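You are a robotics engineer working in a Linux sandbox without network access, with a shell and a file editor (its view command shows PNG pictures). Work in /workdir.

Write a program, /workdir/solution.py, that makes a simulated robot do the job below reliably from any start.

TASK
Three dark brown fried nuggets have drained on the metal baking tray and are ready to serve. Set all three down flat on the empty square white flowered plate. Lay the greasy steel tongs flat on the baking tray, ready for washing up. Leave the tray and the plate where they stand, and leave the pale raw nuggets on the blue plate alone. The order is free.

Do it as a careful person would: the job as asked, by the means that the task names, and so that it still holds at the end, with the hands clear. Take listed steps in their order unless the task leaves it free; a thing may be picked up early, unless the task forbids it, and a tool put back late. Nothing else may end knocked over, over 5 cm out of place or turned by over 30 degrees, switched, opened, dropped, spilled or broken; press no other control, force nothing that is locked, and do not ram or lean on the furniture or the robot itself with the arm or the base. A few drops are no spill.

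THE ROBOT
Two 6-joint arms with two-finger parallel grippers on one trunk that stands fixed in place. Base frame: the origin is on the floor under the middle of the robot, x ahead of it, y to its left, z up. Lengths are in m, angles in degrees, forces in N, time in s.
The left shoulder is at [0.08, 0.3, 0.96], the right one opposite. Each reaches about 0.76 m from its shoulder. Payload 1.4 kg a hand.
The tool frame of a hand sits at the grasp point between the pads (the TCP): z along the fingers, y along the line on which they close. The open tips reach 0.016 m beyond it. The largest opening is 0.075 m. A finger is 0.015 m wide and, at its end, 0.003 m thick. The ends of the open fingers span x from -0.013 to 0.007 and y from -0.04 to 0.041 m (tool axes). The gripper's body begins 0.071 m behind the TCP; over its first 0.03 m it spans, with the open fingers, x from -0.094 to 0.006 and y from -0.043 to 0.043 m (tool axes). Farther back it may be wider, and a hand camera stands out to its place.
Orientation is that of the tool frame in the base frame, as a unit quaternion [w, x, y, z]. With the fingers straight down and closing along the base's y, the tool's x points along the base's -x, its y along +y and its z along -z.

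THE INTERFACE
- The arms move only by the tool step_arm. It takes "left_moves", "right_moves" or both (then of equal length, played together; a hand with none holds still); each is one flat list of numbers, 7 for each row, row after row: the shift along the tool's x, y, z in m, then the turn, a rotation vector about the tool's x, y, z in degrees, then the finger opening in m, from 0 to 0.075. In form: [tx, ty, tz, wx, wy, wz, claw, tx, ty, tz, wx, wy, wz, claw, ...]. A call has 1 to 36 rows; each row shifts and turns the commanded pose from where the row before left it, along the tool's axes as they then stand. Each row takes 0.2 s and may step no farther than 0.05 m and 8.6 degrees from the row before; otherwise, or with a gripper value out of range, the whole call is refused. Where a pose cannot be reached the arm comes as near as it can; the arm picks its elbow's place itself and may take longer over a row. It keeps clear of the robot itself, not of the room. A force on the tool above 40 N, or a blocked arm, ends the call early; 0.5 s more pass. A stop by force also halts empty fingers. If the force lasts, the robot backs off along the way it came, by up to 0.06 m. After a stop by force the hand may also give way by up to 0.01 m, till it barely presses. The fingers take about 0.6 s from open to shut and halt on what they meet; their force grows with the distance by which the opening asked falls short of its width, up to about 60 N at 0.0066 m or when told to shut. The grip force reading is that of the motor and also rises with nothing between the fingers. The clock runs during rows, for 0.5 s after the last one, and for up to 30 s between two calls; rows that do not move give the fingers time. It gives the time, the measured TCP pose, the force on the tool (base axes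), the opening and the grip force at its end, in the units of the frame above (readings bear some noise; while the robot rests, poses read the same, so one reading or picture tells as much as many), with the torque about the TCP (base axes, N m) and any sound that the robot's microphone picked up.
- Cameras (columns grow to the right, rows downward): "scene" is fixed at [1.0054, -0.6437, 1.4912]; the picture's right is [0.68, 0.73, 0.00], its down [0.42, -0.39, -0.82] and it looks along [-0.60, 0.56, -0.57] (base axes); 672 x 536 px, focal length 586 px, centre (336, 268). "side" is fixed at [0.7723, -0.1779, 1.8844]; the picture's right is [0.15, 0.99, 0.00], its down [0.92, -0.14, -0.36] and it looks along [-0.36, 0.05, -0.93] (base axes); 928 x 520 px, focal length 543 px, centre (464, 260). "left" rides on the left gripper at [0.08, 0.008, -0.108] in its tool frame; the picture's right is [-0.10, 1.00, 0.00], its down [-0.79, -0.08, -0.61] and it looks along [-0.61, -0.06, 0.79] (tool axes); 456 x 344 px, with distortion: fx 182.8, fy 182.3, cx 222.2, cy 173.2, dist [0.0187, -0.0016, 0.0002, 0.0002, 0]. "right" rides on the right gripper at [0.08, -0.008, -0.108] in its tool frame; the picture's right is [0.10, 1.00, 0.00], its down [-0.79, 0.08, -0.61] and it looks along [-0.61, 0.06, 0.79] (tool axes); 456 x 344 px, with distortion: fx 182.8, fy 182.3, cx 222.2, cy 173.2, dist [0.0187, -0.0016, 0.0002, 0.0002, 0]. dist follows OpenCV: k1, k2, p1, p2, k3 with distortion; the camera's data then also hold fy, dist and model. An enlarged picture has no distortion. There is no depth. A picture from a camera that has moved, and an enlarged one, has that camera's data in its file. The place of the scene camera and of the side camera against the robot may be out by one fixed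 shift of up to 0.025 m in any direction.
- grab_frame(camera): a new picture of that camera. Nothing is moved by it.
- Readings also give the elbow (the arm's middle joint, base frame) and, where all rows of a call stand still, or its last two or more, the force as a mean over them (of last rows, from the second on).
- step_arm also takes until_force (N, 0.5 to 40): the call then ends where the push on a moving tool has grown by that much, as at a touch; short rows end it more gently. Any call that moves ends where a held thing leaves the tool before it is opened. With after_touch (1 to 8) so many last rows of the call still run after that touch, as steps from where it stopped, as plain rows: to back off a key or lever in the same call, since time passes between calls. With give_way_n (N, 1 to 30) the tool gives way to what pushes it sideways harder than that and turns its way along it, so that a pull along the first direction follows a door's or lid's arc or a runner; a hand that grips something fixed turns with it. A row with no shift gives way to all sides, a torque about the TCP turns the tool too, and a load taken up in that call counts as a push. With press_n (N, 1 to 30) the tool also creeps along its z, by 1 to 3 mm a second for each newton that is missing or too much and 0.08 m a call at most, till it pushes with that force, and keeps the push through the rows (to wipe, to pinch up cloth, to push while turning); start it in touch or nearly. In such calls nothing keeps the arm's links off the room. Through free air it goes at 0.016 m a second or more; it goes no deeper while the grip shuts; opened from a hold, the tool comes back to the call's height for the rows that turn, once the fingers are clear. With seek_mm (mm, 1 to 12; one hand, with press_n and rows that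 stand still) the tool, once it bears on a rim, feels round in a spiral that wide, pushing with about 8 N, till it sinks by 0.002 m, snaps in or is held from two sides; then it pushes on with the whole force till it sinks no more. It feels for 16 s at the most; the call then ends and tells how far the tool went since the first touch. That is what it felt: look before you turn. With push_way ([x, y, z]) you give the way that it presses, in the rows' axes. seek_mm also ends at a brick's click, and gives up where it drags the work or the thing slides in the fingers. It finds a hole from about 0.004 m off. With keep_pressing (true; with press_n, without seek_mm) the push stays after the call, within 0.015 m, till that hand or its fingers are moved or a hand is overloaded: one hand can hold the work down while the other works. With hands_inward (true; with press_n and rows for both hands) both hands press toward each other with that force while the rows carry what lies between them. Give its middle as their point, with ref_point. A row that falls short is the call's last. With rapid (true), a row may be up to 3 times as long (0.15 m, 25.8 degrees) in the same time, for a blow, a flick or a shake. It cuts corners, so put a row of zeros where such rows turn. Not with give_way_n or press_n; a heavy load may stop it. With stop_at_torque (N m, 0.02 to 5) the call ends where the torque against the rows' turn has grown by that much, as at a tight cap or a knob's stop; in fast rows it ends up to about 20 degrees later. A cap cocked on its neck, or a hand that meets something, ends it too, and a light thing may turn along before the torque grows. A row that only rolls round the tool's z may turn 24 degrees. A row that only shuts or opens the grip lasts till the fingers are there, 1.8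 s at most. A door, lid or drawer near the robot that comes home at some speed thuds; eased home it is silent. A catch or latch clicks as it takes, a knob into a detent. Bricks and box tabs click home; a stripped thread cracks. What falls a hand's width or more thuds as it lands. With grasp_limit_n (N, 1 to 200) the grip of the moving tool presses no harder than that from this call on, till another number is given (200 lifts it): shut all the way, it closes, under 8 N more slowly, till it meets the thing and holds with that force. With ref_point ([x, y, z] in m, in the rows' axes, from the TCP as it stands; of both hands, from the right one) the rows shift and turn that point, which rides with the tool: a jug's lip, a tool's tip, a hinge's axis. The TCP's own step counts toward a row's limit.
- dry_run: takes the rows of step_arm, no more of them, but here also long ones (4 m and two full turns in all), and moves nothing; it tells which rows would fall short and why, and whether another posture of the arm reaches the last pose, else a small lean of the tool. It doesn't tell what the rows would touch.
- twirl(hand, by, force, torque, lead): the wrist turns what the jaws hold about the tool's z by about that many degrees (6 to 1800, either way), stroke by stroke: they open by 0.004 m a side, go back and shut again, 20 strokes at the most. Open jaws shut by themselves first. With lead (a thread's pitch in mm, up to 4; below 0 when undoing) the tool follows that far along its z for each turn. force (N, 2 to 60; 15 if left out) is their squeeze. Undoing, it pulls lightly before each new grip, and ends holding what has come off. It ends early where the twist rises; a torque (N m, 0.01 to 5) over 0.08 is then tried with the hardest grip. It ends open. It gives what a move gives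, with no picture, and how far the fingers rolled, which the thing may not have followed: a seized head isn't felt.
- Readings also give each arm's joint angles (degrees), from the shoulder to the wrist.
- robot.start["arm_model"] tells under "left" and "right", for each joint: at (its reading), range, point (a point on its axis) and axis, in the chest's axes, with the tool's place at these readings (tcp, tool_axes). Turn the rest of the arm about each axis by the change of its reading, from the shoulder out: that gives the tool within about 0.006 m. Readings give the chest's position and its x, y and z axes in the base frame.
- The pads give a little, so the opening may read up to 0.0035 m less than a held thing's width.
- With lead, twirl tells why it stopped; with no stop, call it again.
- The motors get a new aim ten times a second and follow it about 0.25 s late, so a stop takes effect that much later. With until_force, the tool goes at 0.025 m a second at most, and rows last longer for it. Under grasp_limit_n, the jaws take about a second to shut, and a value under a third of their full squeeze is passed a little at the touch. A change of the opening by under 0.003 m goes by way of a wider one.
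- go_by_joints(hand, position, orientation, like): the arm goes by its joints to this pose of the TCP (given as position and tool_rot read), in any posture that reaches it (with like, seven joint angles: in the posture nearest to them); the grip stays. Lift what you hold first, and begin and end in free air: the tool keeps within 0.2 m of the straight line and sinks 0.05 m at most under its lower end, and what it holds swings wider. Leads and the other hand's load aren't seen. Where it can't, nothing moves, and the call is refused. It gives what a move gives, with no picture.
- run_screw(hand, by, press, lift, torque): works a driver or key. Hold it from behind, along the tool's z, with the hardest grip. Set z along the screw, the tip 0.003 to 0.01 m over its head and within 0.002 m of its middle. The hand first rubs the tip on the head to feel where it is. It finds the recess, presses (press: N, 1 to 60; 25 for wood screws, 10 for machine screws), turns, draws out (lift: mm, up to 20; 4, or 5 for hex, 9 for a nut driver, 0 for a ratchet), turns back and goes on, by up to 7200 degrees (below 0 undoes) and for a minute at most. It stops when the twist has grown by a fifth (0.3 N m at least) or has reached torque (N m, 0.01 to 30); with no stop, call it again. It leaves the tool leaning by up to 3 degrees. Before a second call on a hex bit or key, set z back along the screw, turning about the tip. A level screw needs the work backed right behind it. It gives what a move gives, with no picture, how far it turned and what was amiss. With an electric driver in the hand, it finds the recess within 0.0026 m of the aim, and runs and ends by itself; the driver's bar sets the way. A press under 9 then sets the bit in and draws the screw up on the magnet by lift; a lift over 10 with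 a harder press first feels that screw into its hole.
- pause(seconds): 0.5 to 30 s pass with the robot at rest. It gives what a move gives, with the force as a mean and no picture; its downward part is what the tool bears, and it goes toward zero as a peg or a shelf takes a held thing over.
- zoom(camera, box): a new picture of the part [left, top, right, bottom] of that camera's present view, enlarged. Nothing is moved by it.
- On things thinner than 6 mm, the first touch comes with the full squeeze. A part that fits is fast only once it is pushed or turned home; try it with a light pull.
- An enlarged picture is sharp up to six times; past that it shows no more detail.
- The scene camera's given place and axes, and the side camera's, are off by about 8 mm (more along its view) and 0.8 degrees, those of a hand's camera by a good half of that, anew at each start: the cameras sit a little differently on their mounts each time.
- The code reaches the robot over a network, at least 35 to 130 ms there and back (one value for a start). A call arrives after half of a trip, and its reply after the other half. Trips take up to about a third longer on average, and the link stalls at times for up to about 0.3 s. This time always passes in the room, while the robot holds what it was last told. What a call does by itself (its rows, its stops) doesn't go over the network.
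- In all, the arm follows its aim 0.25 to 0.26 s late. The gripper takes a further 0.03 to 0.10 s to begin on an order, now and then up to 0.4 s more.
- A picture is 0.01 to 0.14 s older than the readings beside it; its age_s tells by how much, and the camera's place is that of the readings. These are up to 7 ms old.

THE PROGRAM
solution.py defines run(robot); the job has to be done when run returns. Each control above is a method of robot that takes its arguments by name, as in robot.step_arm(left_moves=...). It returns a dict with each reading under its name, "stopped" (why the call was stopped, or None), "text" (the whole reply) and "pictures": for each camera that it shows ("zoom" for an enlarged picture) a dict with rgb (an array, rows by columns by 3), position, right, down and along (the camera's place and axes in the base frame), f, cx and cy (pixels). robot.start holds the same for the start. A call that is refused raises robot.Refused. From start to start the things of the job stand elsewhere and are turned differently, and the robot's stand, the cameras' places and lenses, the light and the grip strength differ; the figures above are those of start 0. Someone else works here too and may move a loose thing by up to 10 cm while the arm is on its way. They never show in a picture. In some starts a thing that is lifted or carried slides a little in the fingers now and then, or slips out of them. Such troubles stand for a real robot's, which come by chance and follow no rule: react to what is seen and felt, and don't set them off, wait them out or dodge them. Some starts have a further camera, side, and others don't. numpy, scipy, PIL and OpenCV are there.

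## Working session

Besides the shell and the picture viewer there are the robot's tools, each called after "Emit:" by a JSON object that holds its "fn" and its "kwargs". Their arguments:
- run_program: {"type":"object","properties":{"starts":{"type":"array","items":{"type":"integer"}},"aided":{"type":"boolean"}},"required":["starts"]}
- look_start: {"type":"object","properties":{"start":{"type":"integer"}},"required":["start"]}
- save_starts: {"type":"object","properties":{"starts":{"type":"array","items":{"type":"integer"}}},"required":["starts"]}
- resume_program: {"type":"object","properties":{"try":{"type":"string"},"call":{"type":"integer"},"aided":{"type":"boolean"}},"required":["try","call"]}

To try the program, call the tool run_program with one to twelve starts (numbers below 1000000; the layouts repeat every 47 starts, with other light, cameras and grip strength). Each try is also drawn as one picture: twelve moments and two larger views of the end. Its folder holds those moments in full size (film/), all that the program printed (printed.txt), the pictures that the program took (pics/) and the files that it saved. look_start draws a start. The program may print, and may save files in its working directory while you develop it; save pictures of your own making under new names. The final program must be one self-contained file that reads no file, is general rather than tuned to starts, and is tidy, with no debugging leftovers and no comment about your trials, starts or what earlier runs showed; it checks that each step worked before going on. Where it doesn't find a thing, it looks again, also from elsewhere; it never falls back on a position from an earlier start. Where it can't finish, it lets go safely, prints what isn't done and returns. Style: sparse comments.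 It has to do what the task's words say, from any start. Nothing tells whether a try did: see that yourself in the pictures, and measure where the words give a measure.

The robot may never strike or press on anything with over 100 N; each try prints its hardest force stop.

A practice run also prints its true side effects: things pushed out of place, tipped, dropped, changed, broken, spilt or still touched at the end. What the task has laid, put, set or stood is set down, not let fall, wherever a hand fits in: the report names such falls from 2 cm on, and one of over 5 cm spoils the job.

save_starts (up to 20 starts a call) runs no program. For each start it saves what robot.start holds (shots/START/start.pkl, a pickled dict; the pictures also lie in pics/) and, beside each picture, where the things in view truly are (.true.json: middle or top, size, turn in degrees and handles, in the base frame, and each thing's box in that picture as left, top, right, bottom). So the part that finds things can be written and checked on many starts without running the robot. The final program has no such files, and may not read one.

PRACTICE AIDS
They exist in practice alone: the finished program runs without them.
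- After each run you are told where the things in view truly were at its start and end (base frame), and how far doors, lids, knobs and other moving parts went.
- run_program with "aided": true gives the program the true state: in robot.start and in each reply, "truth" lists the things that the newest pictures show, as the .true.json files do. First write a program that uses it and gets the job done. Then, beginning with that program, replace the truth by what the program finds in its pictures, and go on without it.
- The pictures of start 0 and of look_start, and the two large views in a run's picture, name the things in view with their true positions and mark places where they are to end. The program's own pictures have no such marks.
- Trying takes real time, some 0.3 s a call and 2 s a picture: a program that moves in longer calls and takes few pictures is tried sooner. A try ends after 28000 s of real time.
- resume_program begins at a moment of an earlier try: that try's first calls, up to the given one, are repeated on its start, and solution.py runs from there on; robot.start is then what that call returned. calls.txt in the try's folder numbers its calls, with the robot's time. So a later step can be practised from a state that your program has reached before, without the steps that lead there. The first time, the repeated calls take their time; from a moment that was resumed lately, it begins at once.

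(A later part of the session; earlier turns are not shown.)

```bash
cd /workdir/dev; cat b_tongs.py d_plan.py
```

```text
def tongs_half_width(x):
    return 0.015 + 0.064 * x


def tongs_edges(tongs, eye):
    """Short pieces of the tongs' edges, with weights; x runs from their middle toward the paddles."""
    tip, paddle, hinge, top = 0.1545, 0.124, np.array([-0.1455, 0]), 0.941
    x = np.r_[np.linspace(-0.138, 0.09, 39), tip - np.linspace(1, 0, 16) ** 1.5 * 0.06]
    height = np.maximum(np.interp(x, [0.045, 0.093, 0.11], [0.0095, 0.0055, 0]),
                        0.0155 * np.sqrt(np.maximum(1 - ((x - paddle) / (tip - paddle)) ** 2, 0)))
    facing = bearing(local(tongs, eye[:2]) - hinge)
    ring = hinge + 0.008 * np.array([way(facing + a) for a in range(-90, 271, 30)])
    lines = [(at(ring, top), 2), (at(ring[:7], COUNTER + 0.001), 2)]
    lines += [(at([ring[k]] * 5, np.linspace(COUNTER + 0.001, top, 5)), 2) for k in (0, 6)]
    beyond = np.linspace(0.162, 0.19, 5)
    for side in (-1, 1):
        for up, weight in ((1, 1), (-1, 0.6)):
            line = np.c_[x, side * tongs_half_width(x), 0.9275 + 0.01 * x + up * height]
            lines += [(line[:40], weight), (line[39:], 1.5 * weight)]
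        # Edges that run on past either end count against a match.
        lines += [(at(np.c_[past, side * tongs_half_width(past)], TONGS_Z), -1) for past in (beyond, -beyond)]
    return (np.vstack([np.stack([line[:-1], line[1:]], 1) for line, _ in lines]),
            np.concatenate([[weight] * (len(line) - 1) for line, weight in lines]))


def posed(points, thing):
    return at(points[..., :2] @ rot2(thing.yaw).T + thing.xy, points[..., 2])


def fill_pieces(shape, pieces):
    canvas = np.zeros(shape, np.uint8)
    for piece in np.clip(pieces * 16, -3e5, 3e5).astype(np.int32):
        cv2.fillConvexPoly(canvas, cv2.convexHull(piece), 1, shift=4)
    return canvas


def search_tongs(view, tray, box, count=4):
    """Likely poses of the tongs, by matching their edges in a view from above."""
    res = 0.002
    colour, valid, grid = view.top(TONGS_Z, box, res)
    ground = cv2.medianBlur(np.clip(colour * 45, 0, 255).astype(np.uint8), 33) / 45
    warmth = ground[..., 0] - ground[..., 2] - view.neutral()
    plain = (warmth > -0.4) & (warmth < 0.5) & (ground[..., 1] > np.percentile(view.log[..., 1], 80) - 1.3)
    margin = tray_margin(tray, grid)
    plain = cv2.erode((plain | (margin > -0.03)).astype(np.uint8), np.ones((9, 9)))
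    field = edge_field(colour, valid, 0.04) * plain * (abs(margin + 0.009) > 0.016)
    field, grid = (blur(field.real, 1) + 1j * blur(field.imag, 1))[::2, ::2], grid[::2, ::2]
    shape = [fft.next_fast_len(n + 50) for n in field.shape]
    spectrum, found = fft.fft2(field.astype(np.complex64), shape), []
    for yaw in np.arange(-180, 180, 1.5):
        model = Thing(grid.mean((0, 1)), yaw, 0)
        pieces, weights = tongs_edges(model, view.eye)
        flat = view.hit(posed(pieces, model) - view.eye, TONGS_Z) - model.xy
        step = (flat[:, 1] - flat[:, 0]) @ [1, 1j]
        wanted = -step ** 2 / (abs(step) + 1e-9) * weights
        template, cells = np.zeros(shape, np.complex64), np.round(flat.mean(1) / res / 2).astype(int)
        np.add.at(template, tuple(cells.T), wanted / abs(wanted)[weights > 0].sum())
        score = fft.ifft2(spectrum * fft.fft2(template).conj()).real[:field.shape[0], :field.shape[1]]
        found.append(Thing(grid.reshape(-1, 2)[score.argmax()], yaw, float(score.max())))
    best = []
    for pose in sorted(found, key=lambda pose: -pose.score):
        if all(gap(pose.xy, other.xy) > 0.03 or abs(wrap(pose.yaw - other.yaw)) > 5 for other in best):
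            best.append(pose)
    return best[:count]


def fit_tongs(view, guess, spread, rounds=3):
    """Move the model (along, across, turn, height, two tilts) until its edges lie on the picture's edges."""
    pieces, weights = tongs_edges(guess, view.eye)
    pieces = pieces - TONGS_Z * UP
    x, y, _ = pieces[:, 0].T
    parts = [(y * side > 0) & (abs(x - middle) < 0.05) for side in (-1, 1) for middle in (-0.1, 0, 0.1)]
    field = edge_field(view.log, view.clear, 0.04)
    fields = [blur(np.dstack([field.real, field.imag]), sigma) for sigma in (3, 2.5, 2, 1.5, 1.2, 1, 0.8, 0.8, 0.8)]
    spread = np.array(spread, float)

    def seen_at(p, points):
        turn = Rotation.from_euler("ZYX", p[:, [2, 4, 5]] + [guess.yaw, 0, 0], degrees=True).as_matrix()
        origin = at(guess.xy + p[:, :2] @ rot2(guess.yaw).T, TONGS_Z + p[:, 3])
        uv = view.project(origin[:, None] + points @ turn.transpose(0, 2, 1))
        return np.clip(uv, -1e4, 1e4).astype(np.float32)

    def descend(mean):
        cov = np.diag([0.5, 1, 1, 1, 1, 1])
        for field in fields:
            start, end = (seen_at(mean[None] * spread, pieces[:, k])[0] for k in (0, 1))
            step = (end - start) @ [1j, 1]
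            wanted = -step ** 2 / (abs(step) + 1e-6) * weights
            length = abs(wanted) * (weights > 0)
            tries = rng.multivariate_normal(mean, cov, 500)
            uv = seen_at(tries * spread, pieces.mean(1))
            found = cv2.remap(field, uv, None, cv2.INTER_LINEAR)
            support = (found[..., 0] @ wanted.real + found[..., 1] @ wanted.imag) / max(length.sum(), 150)
            merit = support - 0.004 * (tries ** 2).sum(1)
            elite = np.argsort(-merit)[:25]
            mean, cov = tries[elite].mean(0), 1.5 * np.cov(tries[elite].T) + 0.01 * cov
        shown = cv2.remap(view.clear.astype(np.float32), uv[elite[:1]], None, cv2.INTER_LINEAR)[0] * (weights > 0)
        each = found[elite[0], :, 0] * wanted.real + found[elite[0], :, 1] * wanted.imag
        most = shown * length
        weakest = min([each[part].sum() / most[part].sum() for part in parts if most[part].sum() > 30], default=0)
        whole = each.sum() / max(most.sum(), 150)
        return merit.max(), min(whole, weakest + 0.2) * min(shown.mean() / 0.55, 1), mean * spread

    rng = np.random.default_rng(0)
    fits = [descend(np.eye(6)[0] * along) for along in np.linspace(-1.3, 1.3, rounds)]
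    _, score, p = max(fits, key=lambda fit: fit[0])
    fit_tongs.rest = p[3:]  #dev
    return Thing(guess.xy + rot2(guess.yaw) @ p[:2], wrap(guess.yaw + p[2]), float(score), np.clip(p[3], -0.006, 0.014))


# ---------------------------------------------------------------- planning

HOVER, CARRY, TONGS_CARRY = 0.048, 0.041, 0.05
CLUTTER = 0.922
LENS = [(x, y, z) for x, z in ((0.092, -0.106), (0.105, -0.125)) for y in (0, -0.028, 0.028)]
Scene = namedtuple("Scene", "arms tray plate nuggets failed", defaults=((),))
Plan = namedtuple("Plan", "cost arm thing pick pick_angles goal place place_angles")


def tray_margin(tray, xy):
    return (TRAY_FLAT - abs(local(tray, xy))).min(-1)


def plate_radius(plate, xy):
    return (abs(local(plate, xy)) ** 3.6).sum(-1) ** (1 / 3.6)


def floor_height(scene, xy, pad=0.0):
    """Height of counter, tray or plate; `pad` widens their rims."""
    margin, radius = tray_margin(scene.tray, xy), plate_radius(scene.plate, xy)
    tray = np.interp(margin, [-0.022 - pad, -0.018 - pad, pad - 0.012, pad], [0, TRAY_RIM, TRAY_RIM, TRAY_FLOOR])
    plate = np.interp(radius, [0.088 - pad, PLATE_OUTER - pad, PLATE_OUTER + pad, 0.13 + pad],
                      [PLATE_FLOOR, PLATE_RIM, PLATE_RIM, 0])
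    return np.maximum(np.maximum(tray, plate), COUNTER)


def hand_points(opening):
    """Corners of the fingers and of the camera in the tool frame."""
    finger = [(0.007, 0.003, 0.016), (-0.007, 0.003, 0.016), (0.007, 0.009, -0.008), (-0.027, 0.009, -0.01),
              (-0.047, 0.016, -0.035), (-0.07, 0.019, -0.045), (-0.095, 0.015, -0.055), (0.007, 0.016, -0.035)]
    return np.array([(x, side * (opening / 2 + y), z) for x, y, z in finger for side in (-1, 1)] + LENS)


def crowding(scene, nuggets, position, axes, opening):
    """Cost of a hand pose for coming close to rims, nuggets and the low things on the counter."""
    corners = hand_points(opening)
    reach = np.linalg.norm(corners * [1, 0, 1], axis=1)
    points = position[..., None, :] + corners @ np.swapaxes(axes, -1, -2)
    xy, z = points[..., :2], points[..., 2]
    off_dishes = (tray_margin(scene.tray, xy) < 0) & (plate_radius(scene.plate, xy) > PLATE_OUTER)
    ground = np.maximum(floor_height(scene, xy, 0.008), CLUTTER * (off_dishes & (reach > 0.05)))
    short = np.maximum(ground + np.interp(reach, [0.02, 0.06, 0.14], [-0.006, 0.008, 0.016]) - z, 0)
    for nugget in nuggets:
        aside = (np.linalg.norm(local(nugget, xy) / NUGGET[:2], axis=-1) - 1) * 0.03
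        above = z - NUGGET_Z - NUGGET[2] - 0.08 * reach
        short = np.maximum(short, np.minimum(0.014 + 0.05 * reach - aside, -above))
    return (short.max(-1) / 0.006) ** 2


def upward(axes):
    """The way up that runs parallel to the pads, per metre of height."""
    closing = axes[..., 1]
    return (UP - closing * closing[..., 2:]) / (1 - closing[..., 2:] ** 2)


def seated(middle, height, axes):
    """The TCP so high over a nugget's middle, drawn back so that the fingertips do not overshoot it."""
    finger = axes[..., 2]
    return middle + (height[:, None] + 0.006 * finger[..., 2:]) * upward(axes) - 0.006 * finger


def strain(arm, position, axes):
    """Cost of a pose and of the way up from it for lying near the arm's limits."""
    margin = np.min([slack(arm, position + rise, axes) for rise in (0, HOVER * upward(axes), CARRY * UP)], 0)
    return np.where(margin > 0, np.maximum(1 - margin / 0.012, 0) ** 2, np.inf)


def resting(scene, nugget):
    """Middle and axes of a nugget that lies as low as the rims under it allow."""
    tilts = choices(np.arange(-50, 51, 5), np.arange(-25, 26, 5), [nugget.yaw])
    axes = Rotation.from_euler("xyz", tilts, degrees=True).as_matrix()
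    ball = Rotation.from_euler("xz", choices(range(0, 100, 12), range(0, 360, 15)), degrees=True).apply(-UP)
    skin = NUGGET * ball / (abs(ball) ** 3).sum(1, keepdims=True) ** (1 / 3) @ axes.transpose(0, 2, 1)
    heights = (floor_height(scene, nugget.xy + skin[..., :2]) - skin[..., 2]).max(1)
    k = (heights + 2e-5 * abs(tilts[:, :2]).sum(1)).argmin()
    return at(nugget.xy, heights[k]), axes[k]


def nugget_grasps(scene, arm, nugget):
    """Grasps across a nugget's short side: angles, TCP, its height over the nugget's middle, roll against it, cost."""
    middle, lie = resting(scene, nugget)
    options = choices((-180, 0, 180), np.arange(-40, 41, 8), np.arange(-20, 53, 4), np.arange(-32, 33, 4))
    skew, angles = options[:, 1], np.c_[nugget.yaw + options[:, 0] + options[:, 1], options[:, 2:]]
    axes = orient(angles)
    tips = choices((-0.007, 0.007), (-0.04, -0.032, -0.024, 0.024, 0.032, 0.04), [0.016])
    tips = middle + tips @ axes.transpose(0, 2, 1)
    shallow = np.maximum((floor_height(scene, tips[..., :2], 0.003) - tips[..., 2]).max(1) - 0.001, 0)
    tcp = seated(middle, 0.003 + shallow, axes)
    roll = np.degrees(np.arcsin(axes[..., 1] @ lie[:, 2]))
    cost = (skew / 24) ** 2 + (roll / 18) ** 2 + (shallow / 0.008) ** 2 + (shallow / 0.011) ** 6
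    cost = cost + ((angles[:, 1] - 10) / 28) ** 2 + strain(arm, tcp, axes)
    for plan in scene.failed:
        if plan.arm is arm and gap(plan.thing.xy, nugget.xy) < 0.025:
            cost = cost + 3 * np.exp(-(gap(angles, plan.pick_angles) / 20) ** 2)
    keep = np.flatnonzero((cost < 40) & (abs(angles[:, 0]) < 170))
    others = [n for n in scene.nuggets if n is not nugget]
    cost = cost[keep] + crowding(scene, others, tcp[keep], axes[keep], OPEN)
    return angles[keep], tcp[keep], 0.003 + shallow[keep], roll[keep], cost


def plan_nugget(scene, arm, nugget, spots, spot_cost):
    """The cheapest grasp and set-down; spot_cost takes a spot's index and the nugget's final yaws."""
    angles, tcp, above, roll, cost = nugget_grasps(scene, arm, nugget)
    order = np.argsort(cost)
    order = order[np.unique(angles[order, 1:], axis=0, return_index=True)[1]]
    grasp, heading = choices(order, np.arange(-120, 121, 10)).reshape(-1, 2).T
    grasp = grasp.astype(int)
    final, turn = np.c_[heading, angles[grasp, 1], roll[grasp]], heading - angles[grasp, 0]
    others = [n for n in scene.nuggets if n is not nugget]
    best = None
    for i, spot in enumerate(spots if len(order) else []):
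        axes = orient(final)
        place = seated(at(spot, floor_height(scene, spot) + NUGGET[2]), above[grasp], axes)
        path = np.linspace(nugget.xy, spot, 30)[5:]
        passing = sum(np.clip(2 - gap(path, n.xy).min() / 0.03, 0, 0.8) for n in others)
        total = cost[grasp] + strain(arm, place, axes) + spot_cost(i, nugget.yaw + turn) + (turn / 130) ** 2 + passing
        top = np.argsort(total)[:300]
        total = total[top] + crowding(scene, others, place[top], axes[top], 0.066)
        k = top[total.argmin()]
        if total.min() < (best.cost if best else 40):
            goal = Thing(spot, wrap(nugget.yaw + turn[k], 180), 1)
            best = Plan(total.min(), arm, nugget, tcp[grasp[k]], angles[grasp[k]], goal, place[k], final[k])
    return best


def served(scene, nugget):
    """On the plate's flat middle and not leaning on another nugget."""
    def share(a, b):
        return 1 / max(np.linalg.norm(local(a, b.xy) / NUGGET[:2]), 1e-6)

    def well_placed(n):
        return n.score > WELL_SEEN and plate_radius(scene.plate, n.xy) < PLATE_FLAT - 0.004

    neighbours = [n for n in scene.nuggets if n is not nugget and well_placed(n)]
    return well_placed(nugget) and all(share(n, nugget) + share(nugget, n) < 1.2 for n in neighbours)


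def server(scene):
    return min(scene.arms, key=lambda arm: arm.span(scene.plate.xy))


def plate_spots(scene, nugget):
    """Spots on the plate that leave room for the nuggets still to come, far ones first."""
    offsets = choices(*[np.arange(-0.055, 0.056, 0.011)] * 2)
    spots = scene.plate.xy + offsets @ rot2(scene.plate.yaw).T
    distance = server(scene).span(spots)

    def squeeze(a, b):
        return (np.maximum(0.084 - gap(a, b), 0) / 0.009) ** 2

    others = [n for n in scene.nuggets if n is not nugget]
    cost = (plate_radius(scene.plate, spots) / 0.048) ** 6 + (np.maximum(distance - 0.595, 0) / 0.011) ** 2
    cost = cost + sum(squeeze(spots, n.xy) for n in others)
    extra = squeeze(spots[:, None], spots) + cost
    to_come = sum(not served(scene, n) for n in others)
    if to_come == 1:
        cost = cost + extra.min(1)
    elif to_come > 1:
        cost = cost + (extra[:, :, None] + extra[:, None, :] + (extra - cost)).min((1, 2))
    cost = cost - to_come * (distance / 0.05 + gap(spots, scene.tray.xy) / 0.12)
    order = np.argsort(cost)[:12]
    return spots[order], cost[order] - cost.min()


def plan_serving(scene, nugget):
    spots, costs = plate_spots(scene, nugget)
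    plans = [plan_nugget(scene, arm, nugget, spots, lambda i, yaws: costs[i]) for arm in scene.arms]
    return min(filter(None, plans), key=lambda plan: plan.cost, default=None)


def plan_relay(scene, nugget):
    """Lay an awkward nugget down again on the tray, where the hand nearer to the plate takes it easily."""
    base = server(scene).base[:2]
    offsets = choices(np.arange(-0.11, 0.06, 0.02), np.arange(-0.06, 0.061, 0.02))
    spots = scene.tray.xy + offsets @ rot2(scene.tray.yaw).T
    costs = (np.maximum(gap(spots, base) - 0.54, 0) / 0.04) ** 2
    costs += sum((np.maximum(0.095 - gap(spots, n.xy), 0) / 0.01) ** 2 for n in scene.nuggets if n is not nugget)
    order = np.argsort(costs)[:12]

    def spot_cost(i, yaws):
        return costs[order[i]] + (wrap(yaws - bearing(spots[order[i]] - base), 180) / 45) ** 2

    plans = [plan_nugget(scene, arm, nugget, spots[order], spot_cost) for arm in scene.arms]
    return min(filter(None, plans), key=lambda plan: plan.cost, default=None)


def next_nugget_move(scene):
    """The best plan for a nugget that is not served yet, and the planner that made it."""
    direct = {i: plan_serving(scene, n) for i, n in enumerate(scene.nuggets) if not served(scene, n)}
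    options = [(plan.cost, plan, plan_serving) for plan in direct.values() if plan]
    if not any(cost < 5 for cost, _, _ in options):
        for relay in filter(None, (plan_relay(scene, scene.nuggets[i]) for i in direct)):
            nuggets = [relay.goal if n is relay.thing else n for n in scene.nuggets]
            onward = plan_serving(scene._replace(nuggets=nuggets), relay.goal)
            if onward:
                options.append((1.5 + max(relay.cost, onward.cost), relay, plan_relay))
    if not options:
        raise Setback("no grasp reaches the nuggets that are left")
    return min(options, key=lambda option: option[0])[1:]


def tongs_margins(tray, xy, yaw):
    """How far the tongs lie inside each of the four sides of the tray's flat floor."""
    corners = np.array([-TONGS_HALF - 0.008j, -TONGS_HALF + 0.008j, TONGS_HALF - 0.027j, TONGS_HALF + 0.027j])
    points = (xy @ [1, 1j])[..., None] + np.exp(1j * np.radians(yaw))[..., None] * corners
    points = local(tray, np.stack([points.real, points.imag], -1))
    return np.concatenate([TRAY_FLAT - points.max(-2), TRAY_FLAT + points.min(-2)], -1)


def tongs_opening(x):
    return min(2 * tongs_half_width(x) + 0.032, OPEN)


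def tongs_tcp(floor, xy, angles):
    """The TCP over xy at which the lower fingertip is just off the floor."""
    axes = orient(angles)
    drop = -0.016 * axes[..., 2, 2] + 0.007 * abs(axes[..., 2, 0]) + 0.02 * abs(axes[..., 2, 1])
    return at(xy, floor + 0.001) + drop[..., None] * UP


def plan_tongs(scene, tongs):
    """Grip the tongs across their arms, as near to their middle as the reach allows at both places."""
    lay = choices(np.arange(-0.02, 0.021, 0.005), np.arange(-0.08, 0.081, 0.01), np.arange(-36, 37, 4), (0, 180))
    middles, yaws = scene.tray.xy + lay[:, :2] @ rot2(scene.tray.yaw).T, scene.tray.yaw + lay[:, 2] + lay[:, 3]
    margins = tongs_margins(scene.tray, middles, yaws)
    lay_cost = 12 * np.exp(-margins / 0.012).sum(1)
    lay_cost -= lay_cost.min()
    free = margins.min(1) > 0.008
    for nugget in scene.nuggets:
        offset = (nugget.xy - middles) @ [1, 1j] * np.exp(-1j * np.radians(yaws))
        free &= (abs(offset.real) > TONGS_HALF + 0.045) | (abs(offset.imag) > 0.065)
    spine = tongs.xy + np.outer(np.linspace(-0.15, 0.15, 31), way(tongs.yaw))
    top_of_tongs = floor_height(scene, spine).max() + 0.042
    best = None
    for x, arm, flip in itertools.product(sorted(np.arange(-0.135, 0.136, 0.0225), key=abs), scene.arms, (0, 180)):
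        options = choices(range(-16, 17, 4), range(4, 56, 3), range(-12, 13, 4))
        angles = options + [wrap(tongs.yaw + flip), 0, 0]
        spot = tongs.xy + x * way(tongs.yaw)
        jaws = spot + np.outer(np.linspace(-0.55, 0.55, 15) * tongs_opening(x), way(tongs.yaw + 90))
        floors = floor_height(scene, jaws)
        tcp, axes = tongs_tcp(floors.max(), spot, angles), orient(angles)
        cost = (x / 0.075) ** 2 + (x / 0.125) ** 8 + (options[:, 0] / 4) ** 2 + (options[:, 2] / 5) ** 2
        cost = cost + (np.ptp(floors) / 0.005) ** 2 + ((options[:, 1] - 10) / 30) ** 2 + strain(arm, tcp, axes)
        cost = cost + crowding(scene, scene.nuggets, tcp, axes, tongs_opening(x))
        lens = tcp + axes @ LENS[0]
        over_tongs = abs(local(tongs, lens[:, :2])[:, 0]) < TONGS_HALF + 0.015
        cost = cost + over_tongs * (np.maximum(top_of_tongs - lens[:, 2], 0) / 0.004) ** 2
        order = np.argsort(cost)[:(cost < (best.cost if best else 80)).sum()]
        order = order[np.sort(np.unique(angles[order, 1:], axis=0, return_index=True)[1])[:40]]
        usable = np.flatnonzero(free & (abs(wrap(yaws + flip)) < 90))
        if not len(order) or not len(usable) or abs(angles[0, 0]) > 150:
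            continue
        grasp, laid = choices(order, usable).astype(int).T
        final = np.c_[wrap(yaws[laid] + flip), angles[grasp, 1:]]
        spots = middles[laid] + x * np.c_[np.cos(np.radians(yaws[laid])), np.sin(np.radians(yaws[laid]))]
        place, axes = tongs_tcp(TRAY_FLOOR, spots, final), orient(final)
        total = cost[grasp] + lay_cost[laid] + strain(arm, place, axes)
        top = np.argsort(total)[:400]
        total = total[top] + crowding(scene, scene.nuggets, place[top], axes[top], tongs_opening(x))
        k = top[total.argmin()]
        if total.min() < (best.cost if best else 80):
            goal = Thing(middles[laid[k]], wrap(yaws[laid[k]]), 1)
            best = Plan(total.min(), arm, tongs, tcp[grasp[k]], angles[grasp[k]], goal, place[k], final[k])
    return best
```

```bash
cd /workdir/dev; cat z_dev.py p2.py p3.py sumry.py t19.py; R="024_*" python3 t20.py
```

```text
# ---- dev tail
import pickle, time
np.set_printoptions(precision=3, suppress=True, linewidth=200, legacy="1.25")
class Tap:
    last = None; truth = None; kept = []; calls = 0; now = 0
    def __init__(s, robot):
        s.r = robot; s.start = dict(robot.start); s.Refused = robot.Refused; Tap.me = s
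        s.start["pictures"] = {k: v for k, v in s.start["pictures"].items() if k not in HIDE}
        Tap.truth = robot.start.get("truth")
    def __getattr__(s, name):
        def call(**kw):
            out = getattr(s.r, name)(**kw); Tap.last = out; Tap.calls += 1
            Tap.now = out.get("time_s", Tap.now)
            if out.get("truth"): Tap.truth = out["truth"]
            return out
        return call
def note(*a):
    LOG.append(" ".join(str(x) for x in ["[%d %.0fs]" % (Tap.calls, Tap.now)] + [round(float(x), 3) if isinstance(x, (float, np.floating)) else x for x in a]))
LOG = []
import builtins
def print(*a):
    note("PRINT", *a); builtins.print(*a)
def keep(view, arm, camera=None, shift=None):
    pic = list(Tap.last["pictures"].values())[0]
    d = dict(call=Tap.calls, pic={k: v for k, v in pic.items()}, clear=view.clear, truth=Tap.last.get("truth"), tag=getattr(Tap, "tag", ""))
    if arm: d.update(shift=arm.axes @ arm.lens_shift, hand=arm.hand, position=arm.position + arm.offset, axes=arm.axes, width=arm.width)
    else: d.update(shift=shift.copy(), tag=camera + ("_zoom" if "zoom" in Tap.last["pictures"] else ""), clear=None)
    Tap.tag = ""; Tap.kept.append(d)
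def note_tongs(camera, rough, tongs, tray):
    note("TONGS", camera, "rough %.2f" % rough.score, local(tray, tongs.xy), tongs.yaw, tongs.score, "margin", tongs_margins(tray, tongs.xy, tongs.yaw))
    for t in true_things("tongs"):
        for r in true_things("baking tray"):
            r = Thing(np.array(r["centre"][:2]), wrap(r["yaw"], 180), 1); c = np.array(t["centre"][:2]) - 0.01 * way(t["yaw"] + 90)
            note("   true", local(r, c), t["yaw"], "tilt", t["tilt"], t["size"], t["foot_top_z"], "margin", tongs_margins(r, c, t["yaw"]))
def true_things(name):
    return [t for t in Tap.truth or [] if t["name"] == name]
def note_scene(sc, offset):
    note("SCENE tray", sc.tray.xy, sc.tray.yaw, sc.tray.score, "plate", sc.plate.xy, sc.plate.yaw, sc.plate.score, "offset", [a.offset for a in sc.arms])
    note("   nuggets on plate frame", [(local(sc.plate, n.xy), round(n.yaw), round(n.score, 2)) for n in sc.nuggets])
    for p in true_things("square flowered plate"):
        pl = Thing(np.array(p["centre"][:2]), sc.plate.yaw + wrap(p["yaw"] - sc.plate.yaw, 90), 1)
        note("   true", [(local(pl, t["centre"][:2]), t["centre"][2], t["yaw"], t["tilt"]) for t in true_things("fried chicken nugget")])
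def note_plan(p, sc):
    if p: note("PLAN", p.arm.hand, p.cost, "pick", p.pick, p.pick_angles, "skew", round(wrap(p.pick_angles[0] - p.thing.yaw, 180)), "place", p.place, p.place_angles, "grip at", local(p.thing, p.pick[:2])[0])
    else: note("PLAN none")
def spy(tag, arm):
    if not SPY: return
    Tap.tag = tag; arm.look(); Tap.tag = ""
    ts = [t for t in Tap.last.get("truth") or [] if t["name"] in ("fried chicken nugget", "tongs")]
    if ts:
        t = min(ts, key=lambda t: gap(t["centre"], arm.position + arm.offset))
        note("  spy", tag, "true - read TCP", (t["centre"] - arm.position - arm.offset) * 1000, "yaw", t["yaw"], "tilt", t["tilt"], "z", t["foot_top_z"])
def provoke(arm):
    Tap.step = getattr(Tap, "step", -1) + 1
    if Tap.step in PROVOKE:
        arm.grip(0, 0.6, grasp_limit_n=PROVOKE[Tap.step]); arm.grip(0, 1.2, grasp_limit_n=200); note("provoked", arm.width)
PROVOKE = {}
_run = run
def run(robot):
    t0 = time.process_time()
    try:
        (PROBE or _run)(Tap(robot))
    finally:
        note("END cpu", time.process_time() - t0)
        open("log.txt", "w").write("\n".join(LOG) + "\n")
        pickle.dump(Tap.kept, open("kept.pkl", "wb"))
HIDE = ()
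SPY = False
PROBE = None
def PROBE(robot):
    job = Job(robot)
    job.survey()
    T = robot.start["truth"]
    tray = np.array([x for x in T if x["name"] == "baking tray"][0]["centre"][:2])
    job.line_up(job.arms["right"], at(tray - job.scene.tray.xy, 0.0))
    job.scene = job.scene._replace(nuggets=[])
    print(job.pursue(job.tongs_laid, job.lay_tongs, 3))
def PROBE(robot):
    job = Job(robot)
    job.survey()
    T = robot.start["truth"]
    tray = np.array([x for x in T if x["name"] == "baking tray"][0]["centre"][:2])
    job.line_up(job.arms["right"], at(tray - job.scene.tray.xy, 0.0))
    job.scene = job.scene._replace(nuggets=[])
    def transfer(arm, plan):
        overhang = (plan.thing.xy - plan.pick[:2]) @ way(plan.pick_angles[0])
        nose_up = np.array([0, 22 * overhang, 0])
        Tap.tag = "held"; arm.look()
        Tap.kept[-1].update(overhang=overhang, pick=plan.pick + arm.offset, angles=plan.pick_angles)
        arm.lift(plan.pick + TONGS_CARRY * UP, plan.pick_angles + nose_up); spy("way", arm)
        for k, pose in enumerate(arm.stretches(plan.place + TONGS_CARRY * UP, plan.place_angles + nose_up, 0.04, TONGS_HALF + overhang)):
            arm.shift(*pose, 0.015)
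            if k % 2: spy("way", arm)
        for n in (30, 20, 14, 10, 7, 4):
            arm.grip(0, 0.6, grasp_limit_n=n); note("provoked", n, arm.width); spy("weak", arm)
            if [t for t in Tap.last["truth"] if t["name"] == "tongs"][0]["foot_top_z"][0] < .921: break
        raise SystemError
    job.transfer_tongs = transfer; job.put_back = None
    try: job.pursue(job.tongs_laid, job.lay_tongs, 2)
    except SystemError: pass
import glob,os,re
for d in sorted(sum([glob.glob(f'/workdir/runs/{g}') for g in os.environ['R'].split()],[])):
    if not os.path.exists(d+'/log.txt'): print(d,'no log');continue
    L=open(d+'/log.txt').read().splitlines();o=[]
    for l in L:
        c,l=re.match(r'\[(\d+) \d+s\] (.*)',l).groups();l=re.sub(r'\s+',' ',l.strip()).replace('[ ','[').replace(' ]',']')
        mm=lambda s:','.join('%.0f'%(float(x)*1000) for x in s.split())
        if m:=re.match(r'PLAN (\w)\w+ (\S+) pick \[.*?\] \[(.*?)\]',l): o.append('P%s%.1f(%s)'%(m[1],float(m[2]),','.join('%.0f'%float(x) for x in m[3].split())))
        elif m:=re.match(r'seen \[(.*?)\] (\S+) (\d)',l): o.append(f's[{mm(m[1])}]{float(m[2]):.2f}')
        elif m:=re.match(r'spy down true - read TCP \[(.*?)\]',l): o.append('d['+','.join('%.0f'%float(x) for x in m[1].split())+']')
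        elif m:=re.match(r'width (\S+)',l): o.append('w'+mm(m[1]))
        elif m:=re.match(r'(inspect|hover|zoomed) \[(.*?)\] (\S+) (\S+)',l): o.append(f'{m[1][0]}[{mm(m[2])}]{float(m[3]):.0f}/{float(m[4]):.2f}')
        elif m:=re.match(r'TONGS (\w+) rough (\S+) \[.*?\] \S+ (\S+) margin \[(.*?)\]',l): o.append(f'\n   T{m[1]} {m[2]}/{float(m[3]):.2f} m{min(map(float,m[4].split()))*1000:.0f}')
        elif l.startswith('SCENE'): o.append(f'\n   @{c}')
        elif m:=re.match(r"view \[('\w+')\] (\w+)",l): o.append(f'V{m[1]}{m[2]}')
        elif m:=re.match(r'plate \[(.*?)\] (\S+) \[.*?\] (\S+)',l):
            if max(abs(float(x)) for x in m[1].split())>.006:o.append(f'plate[{mm(m[1])}]{m[2]}/{m[3]}')
        elif m:=re.match(r'still \[(.*?)\] (\S+) (\S+)',l):
            if max(abs(float(x)) for x in m[1].split())>.005 or float(m[2])<.75*float(m[3]):o.append(f'still[{mm(m[1])}]{float(m[2]):.2f}/{float(m[3]):.2f}')
        elif m:=re.match(r'anew \[(.*?)\] (\S+)',l):
            if max(abs(float(x)) for x in m[1].split())>.005:o.append(f'anew[{mm(m[1])}]{float(m[2]):.2f}')
        elif m:=re.match(r'spy (up|over|way|laid) .* z \[(.*?),',l): o.append('%s%.0f'%(m[1][0].upper(),float(m[2])*1000-900))
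        elif l.startswith('PRINT'): o.append('<<'+l[6:].replace('Setback: ','')[:90]+'>>')
        elif l.startswith('STOPPED') and 'None' in l: o.append('REACH')
        elif l.startswith('END'): o.append(l)
    print(d[14:],' '.join(o))
import pickle,numpy as np,cv2,glob,os,sys
rows=[]
for d in sorted(sum([glob.glob(f'/workdir/runs/{g}') for g in os.environ['R'].split()],[])):
    K=pickle.load(open(d+'/kept.pkl','rb'));W=[k for k in K if k['tag'] in('held','way','weak')]
    W=W[[k['tag'] for k in W].index('held'):]
    T=[([t for t in k['truth'] if t['name']=='tongs'] or [None])[0] for k in W]
    print(d[14:],'over %.3f'%W[0]['overhang'],' '.join('%s%s/%.0f/w%.1f'%(k['tag'][:2],t['tilt'],t['foot_top_z'][0]*1000-900,k['width']*1000) for k,t in zip(W,T) if t))
    ims=[]
    for i in (0,1,2,len([k for k in W if k['tag']!='weak'])-1,-3,-2,-1):
        im=np.ascontiguousarray(W[i]['pic']['rgb'][:300:,130:310]);im=cv2.resize(im,None,fx=.8,fy=.8,interpolation=cv2.INTER_AREA);cv2.putText(im,'%s %s'%(W[i]['tag'],T[i] and T[i]['tilt']),(3,14),0,.45,(255,0,0),1);ims.append(im)
    rows.append(np.hstack(ims))
cv2.imwrite('/workdir/view/a.png',np.vstack(rows)[...,::-1])
024_start1069  [E50] t2:0.12/1 t2:0.24/0 t2:0.18/1 t2:0.29/2 t2:0.24/10 t2:0.10/13 t2:0.77/2 t2:0.67/8 t2:0.75/2 t12:0.79/2
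024_start1117  [E1944] t1:0.73/0 t1:0.70/0 t1:0.65/0 t1:0.61/0 t1:0.56/1 t1:0.56/2 t1:0.56/1 t1:0.55/1 t1:0.55/2 t1:0.55/2 t14:0.11/39
024_start38    [E117] t8:0.56/1 t8:0.57/1 t8:0.54/0 t8:0.69/0 t9:0.67/1 t9:0.65/1 t9:0.64/1 t13:0.30/5
024_start5     [E354] t2:0.83/0 t2:0.81/0 t2:0.69/0 t2:0.83/1 t2:0.56/1 t2:0.49/2 t3:0.48/2 t3:0.43/3 t3:0.46/3 t12:-0.02/39
024_start86    [E1972] t8:0.12/39 t8:0.13/39 t8:0.12/39 t8:0.11/39 t9:0.09/39 t9:0.08/39 t9:0.07/39 t9:0.08/39 t13:0.06/15
024_start974   [E2221] t1:0.91/0 t17:-0.00/-3 t16:0.03/16 t16:0.07/-3 t15:0.04/-3 t15:0.04/-3
```

```bash
cd /workdir/dev; R="024_*" python3 t19.py
```

```text
024_start1069 over 0.112 he3/10/w8.0 wa2/62/w8.0 wa2/63/w8.0 wa2/63/w8.0 wa2/64/w8.0 wa2/65/w8.0 wa2/64/w8.0 we2/63/w7.9 we2/64/w8.0 we2/63/w8.6 we12/14/w8.2
024_start1117 over 0.045 he1/10/w12.4 wa1/57/w12.4 wa1/58/w12.4 wa1/60/w12.4 wa1/59/w12.4 wa1/64/w12.4 wa1/62/w12.4 we1/63/w12.5 we1/63/w12.7 we1/63/w12.8 we1/63/w12.8 we14/18/w13.0
024_start38 over 0.134 he8/7/w14.2 wa8/51/w14.2 wa8/53/w14.2 wa8/52/w14.2 wa8/52/w14.2 wa9/54/w14.2 wa9/56/w14.2 we9/56/w15.1 we13/18/w14.8
024_start5 over 0.090 he1/10/w9.8 wa2/56/w9.7 wa2/61/w9.7 wa2/60/w9.7 wa2/60/w9.7 wa2/62/w9.7 we2/61/w9.6 we3/55/w9.7 we3/49/w10.3 we3/49/w10.3 we12/13/w10.5
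024_start86 over 0.068 he1/10/w12.7 wa8/34/w12.7 wa8/32/w12.7 wa8/34/w12.7 wa8/32/w12.7 wa9/34/w12.7 we9/35/w12.9 we9/34/w13.0 we9/34/w13.0 we13/18/w13.2
024_start974 over 0.068 he1/10/w12.6 wa1/57/w12.6 wa17/14/w12.6 wa16/14/w12.6 wa16/14/w12.7 wa15/14/w12.8 we15/14/w13.3
```

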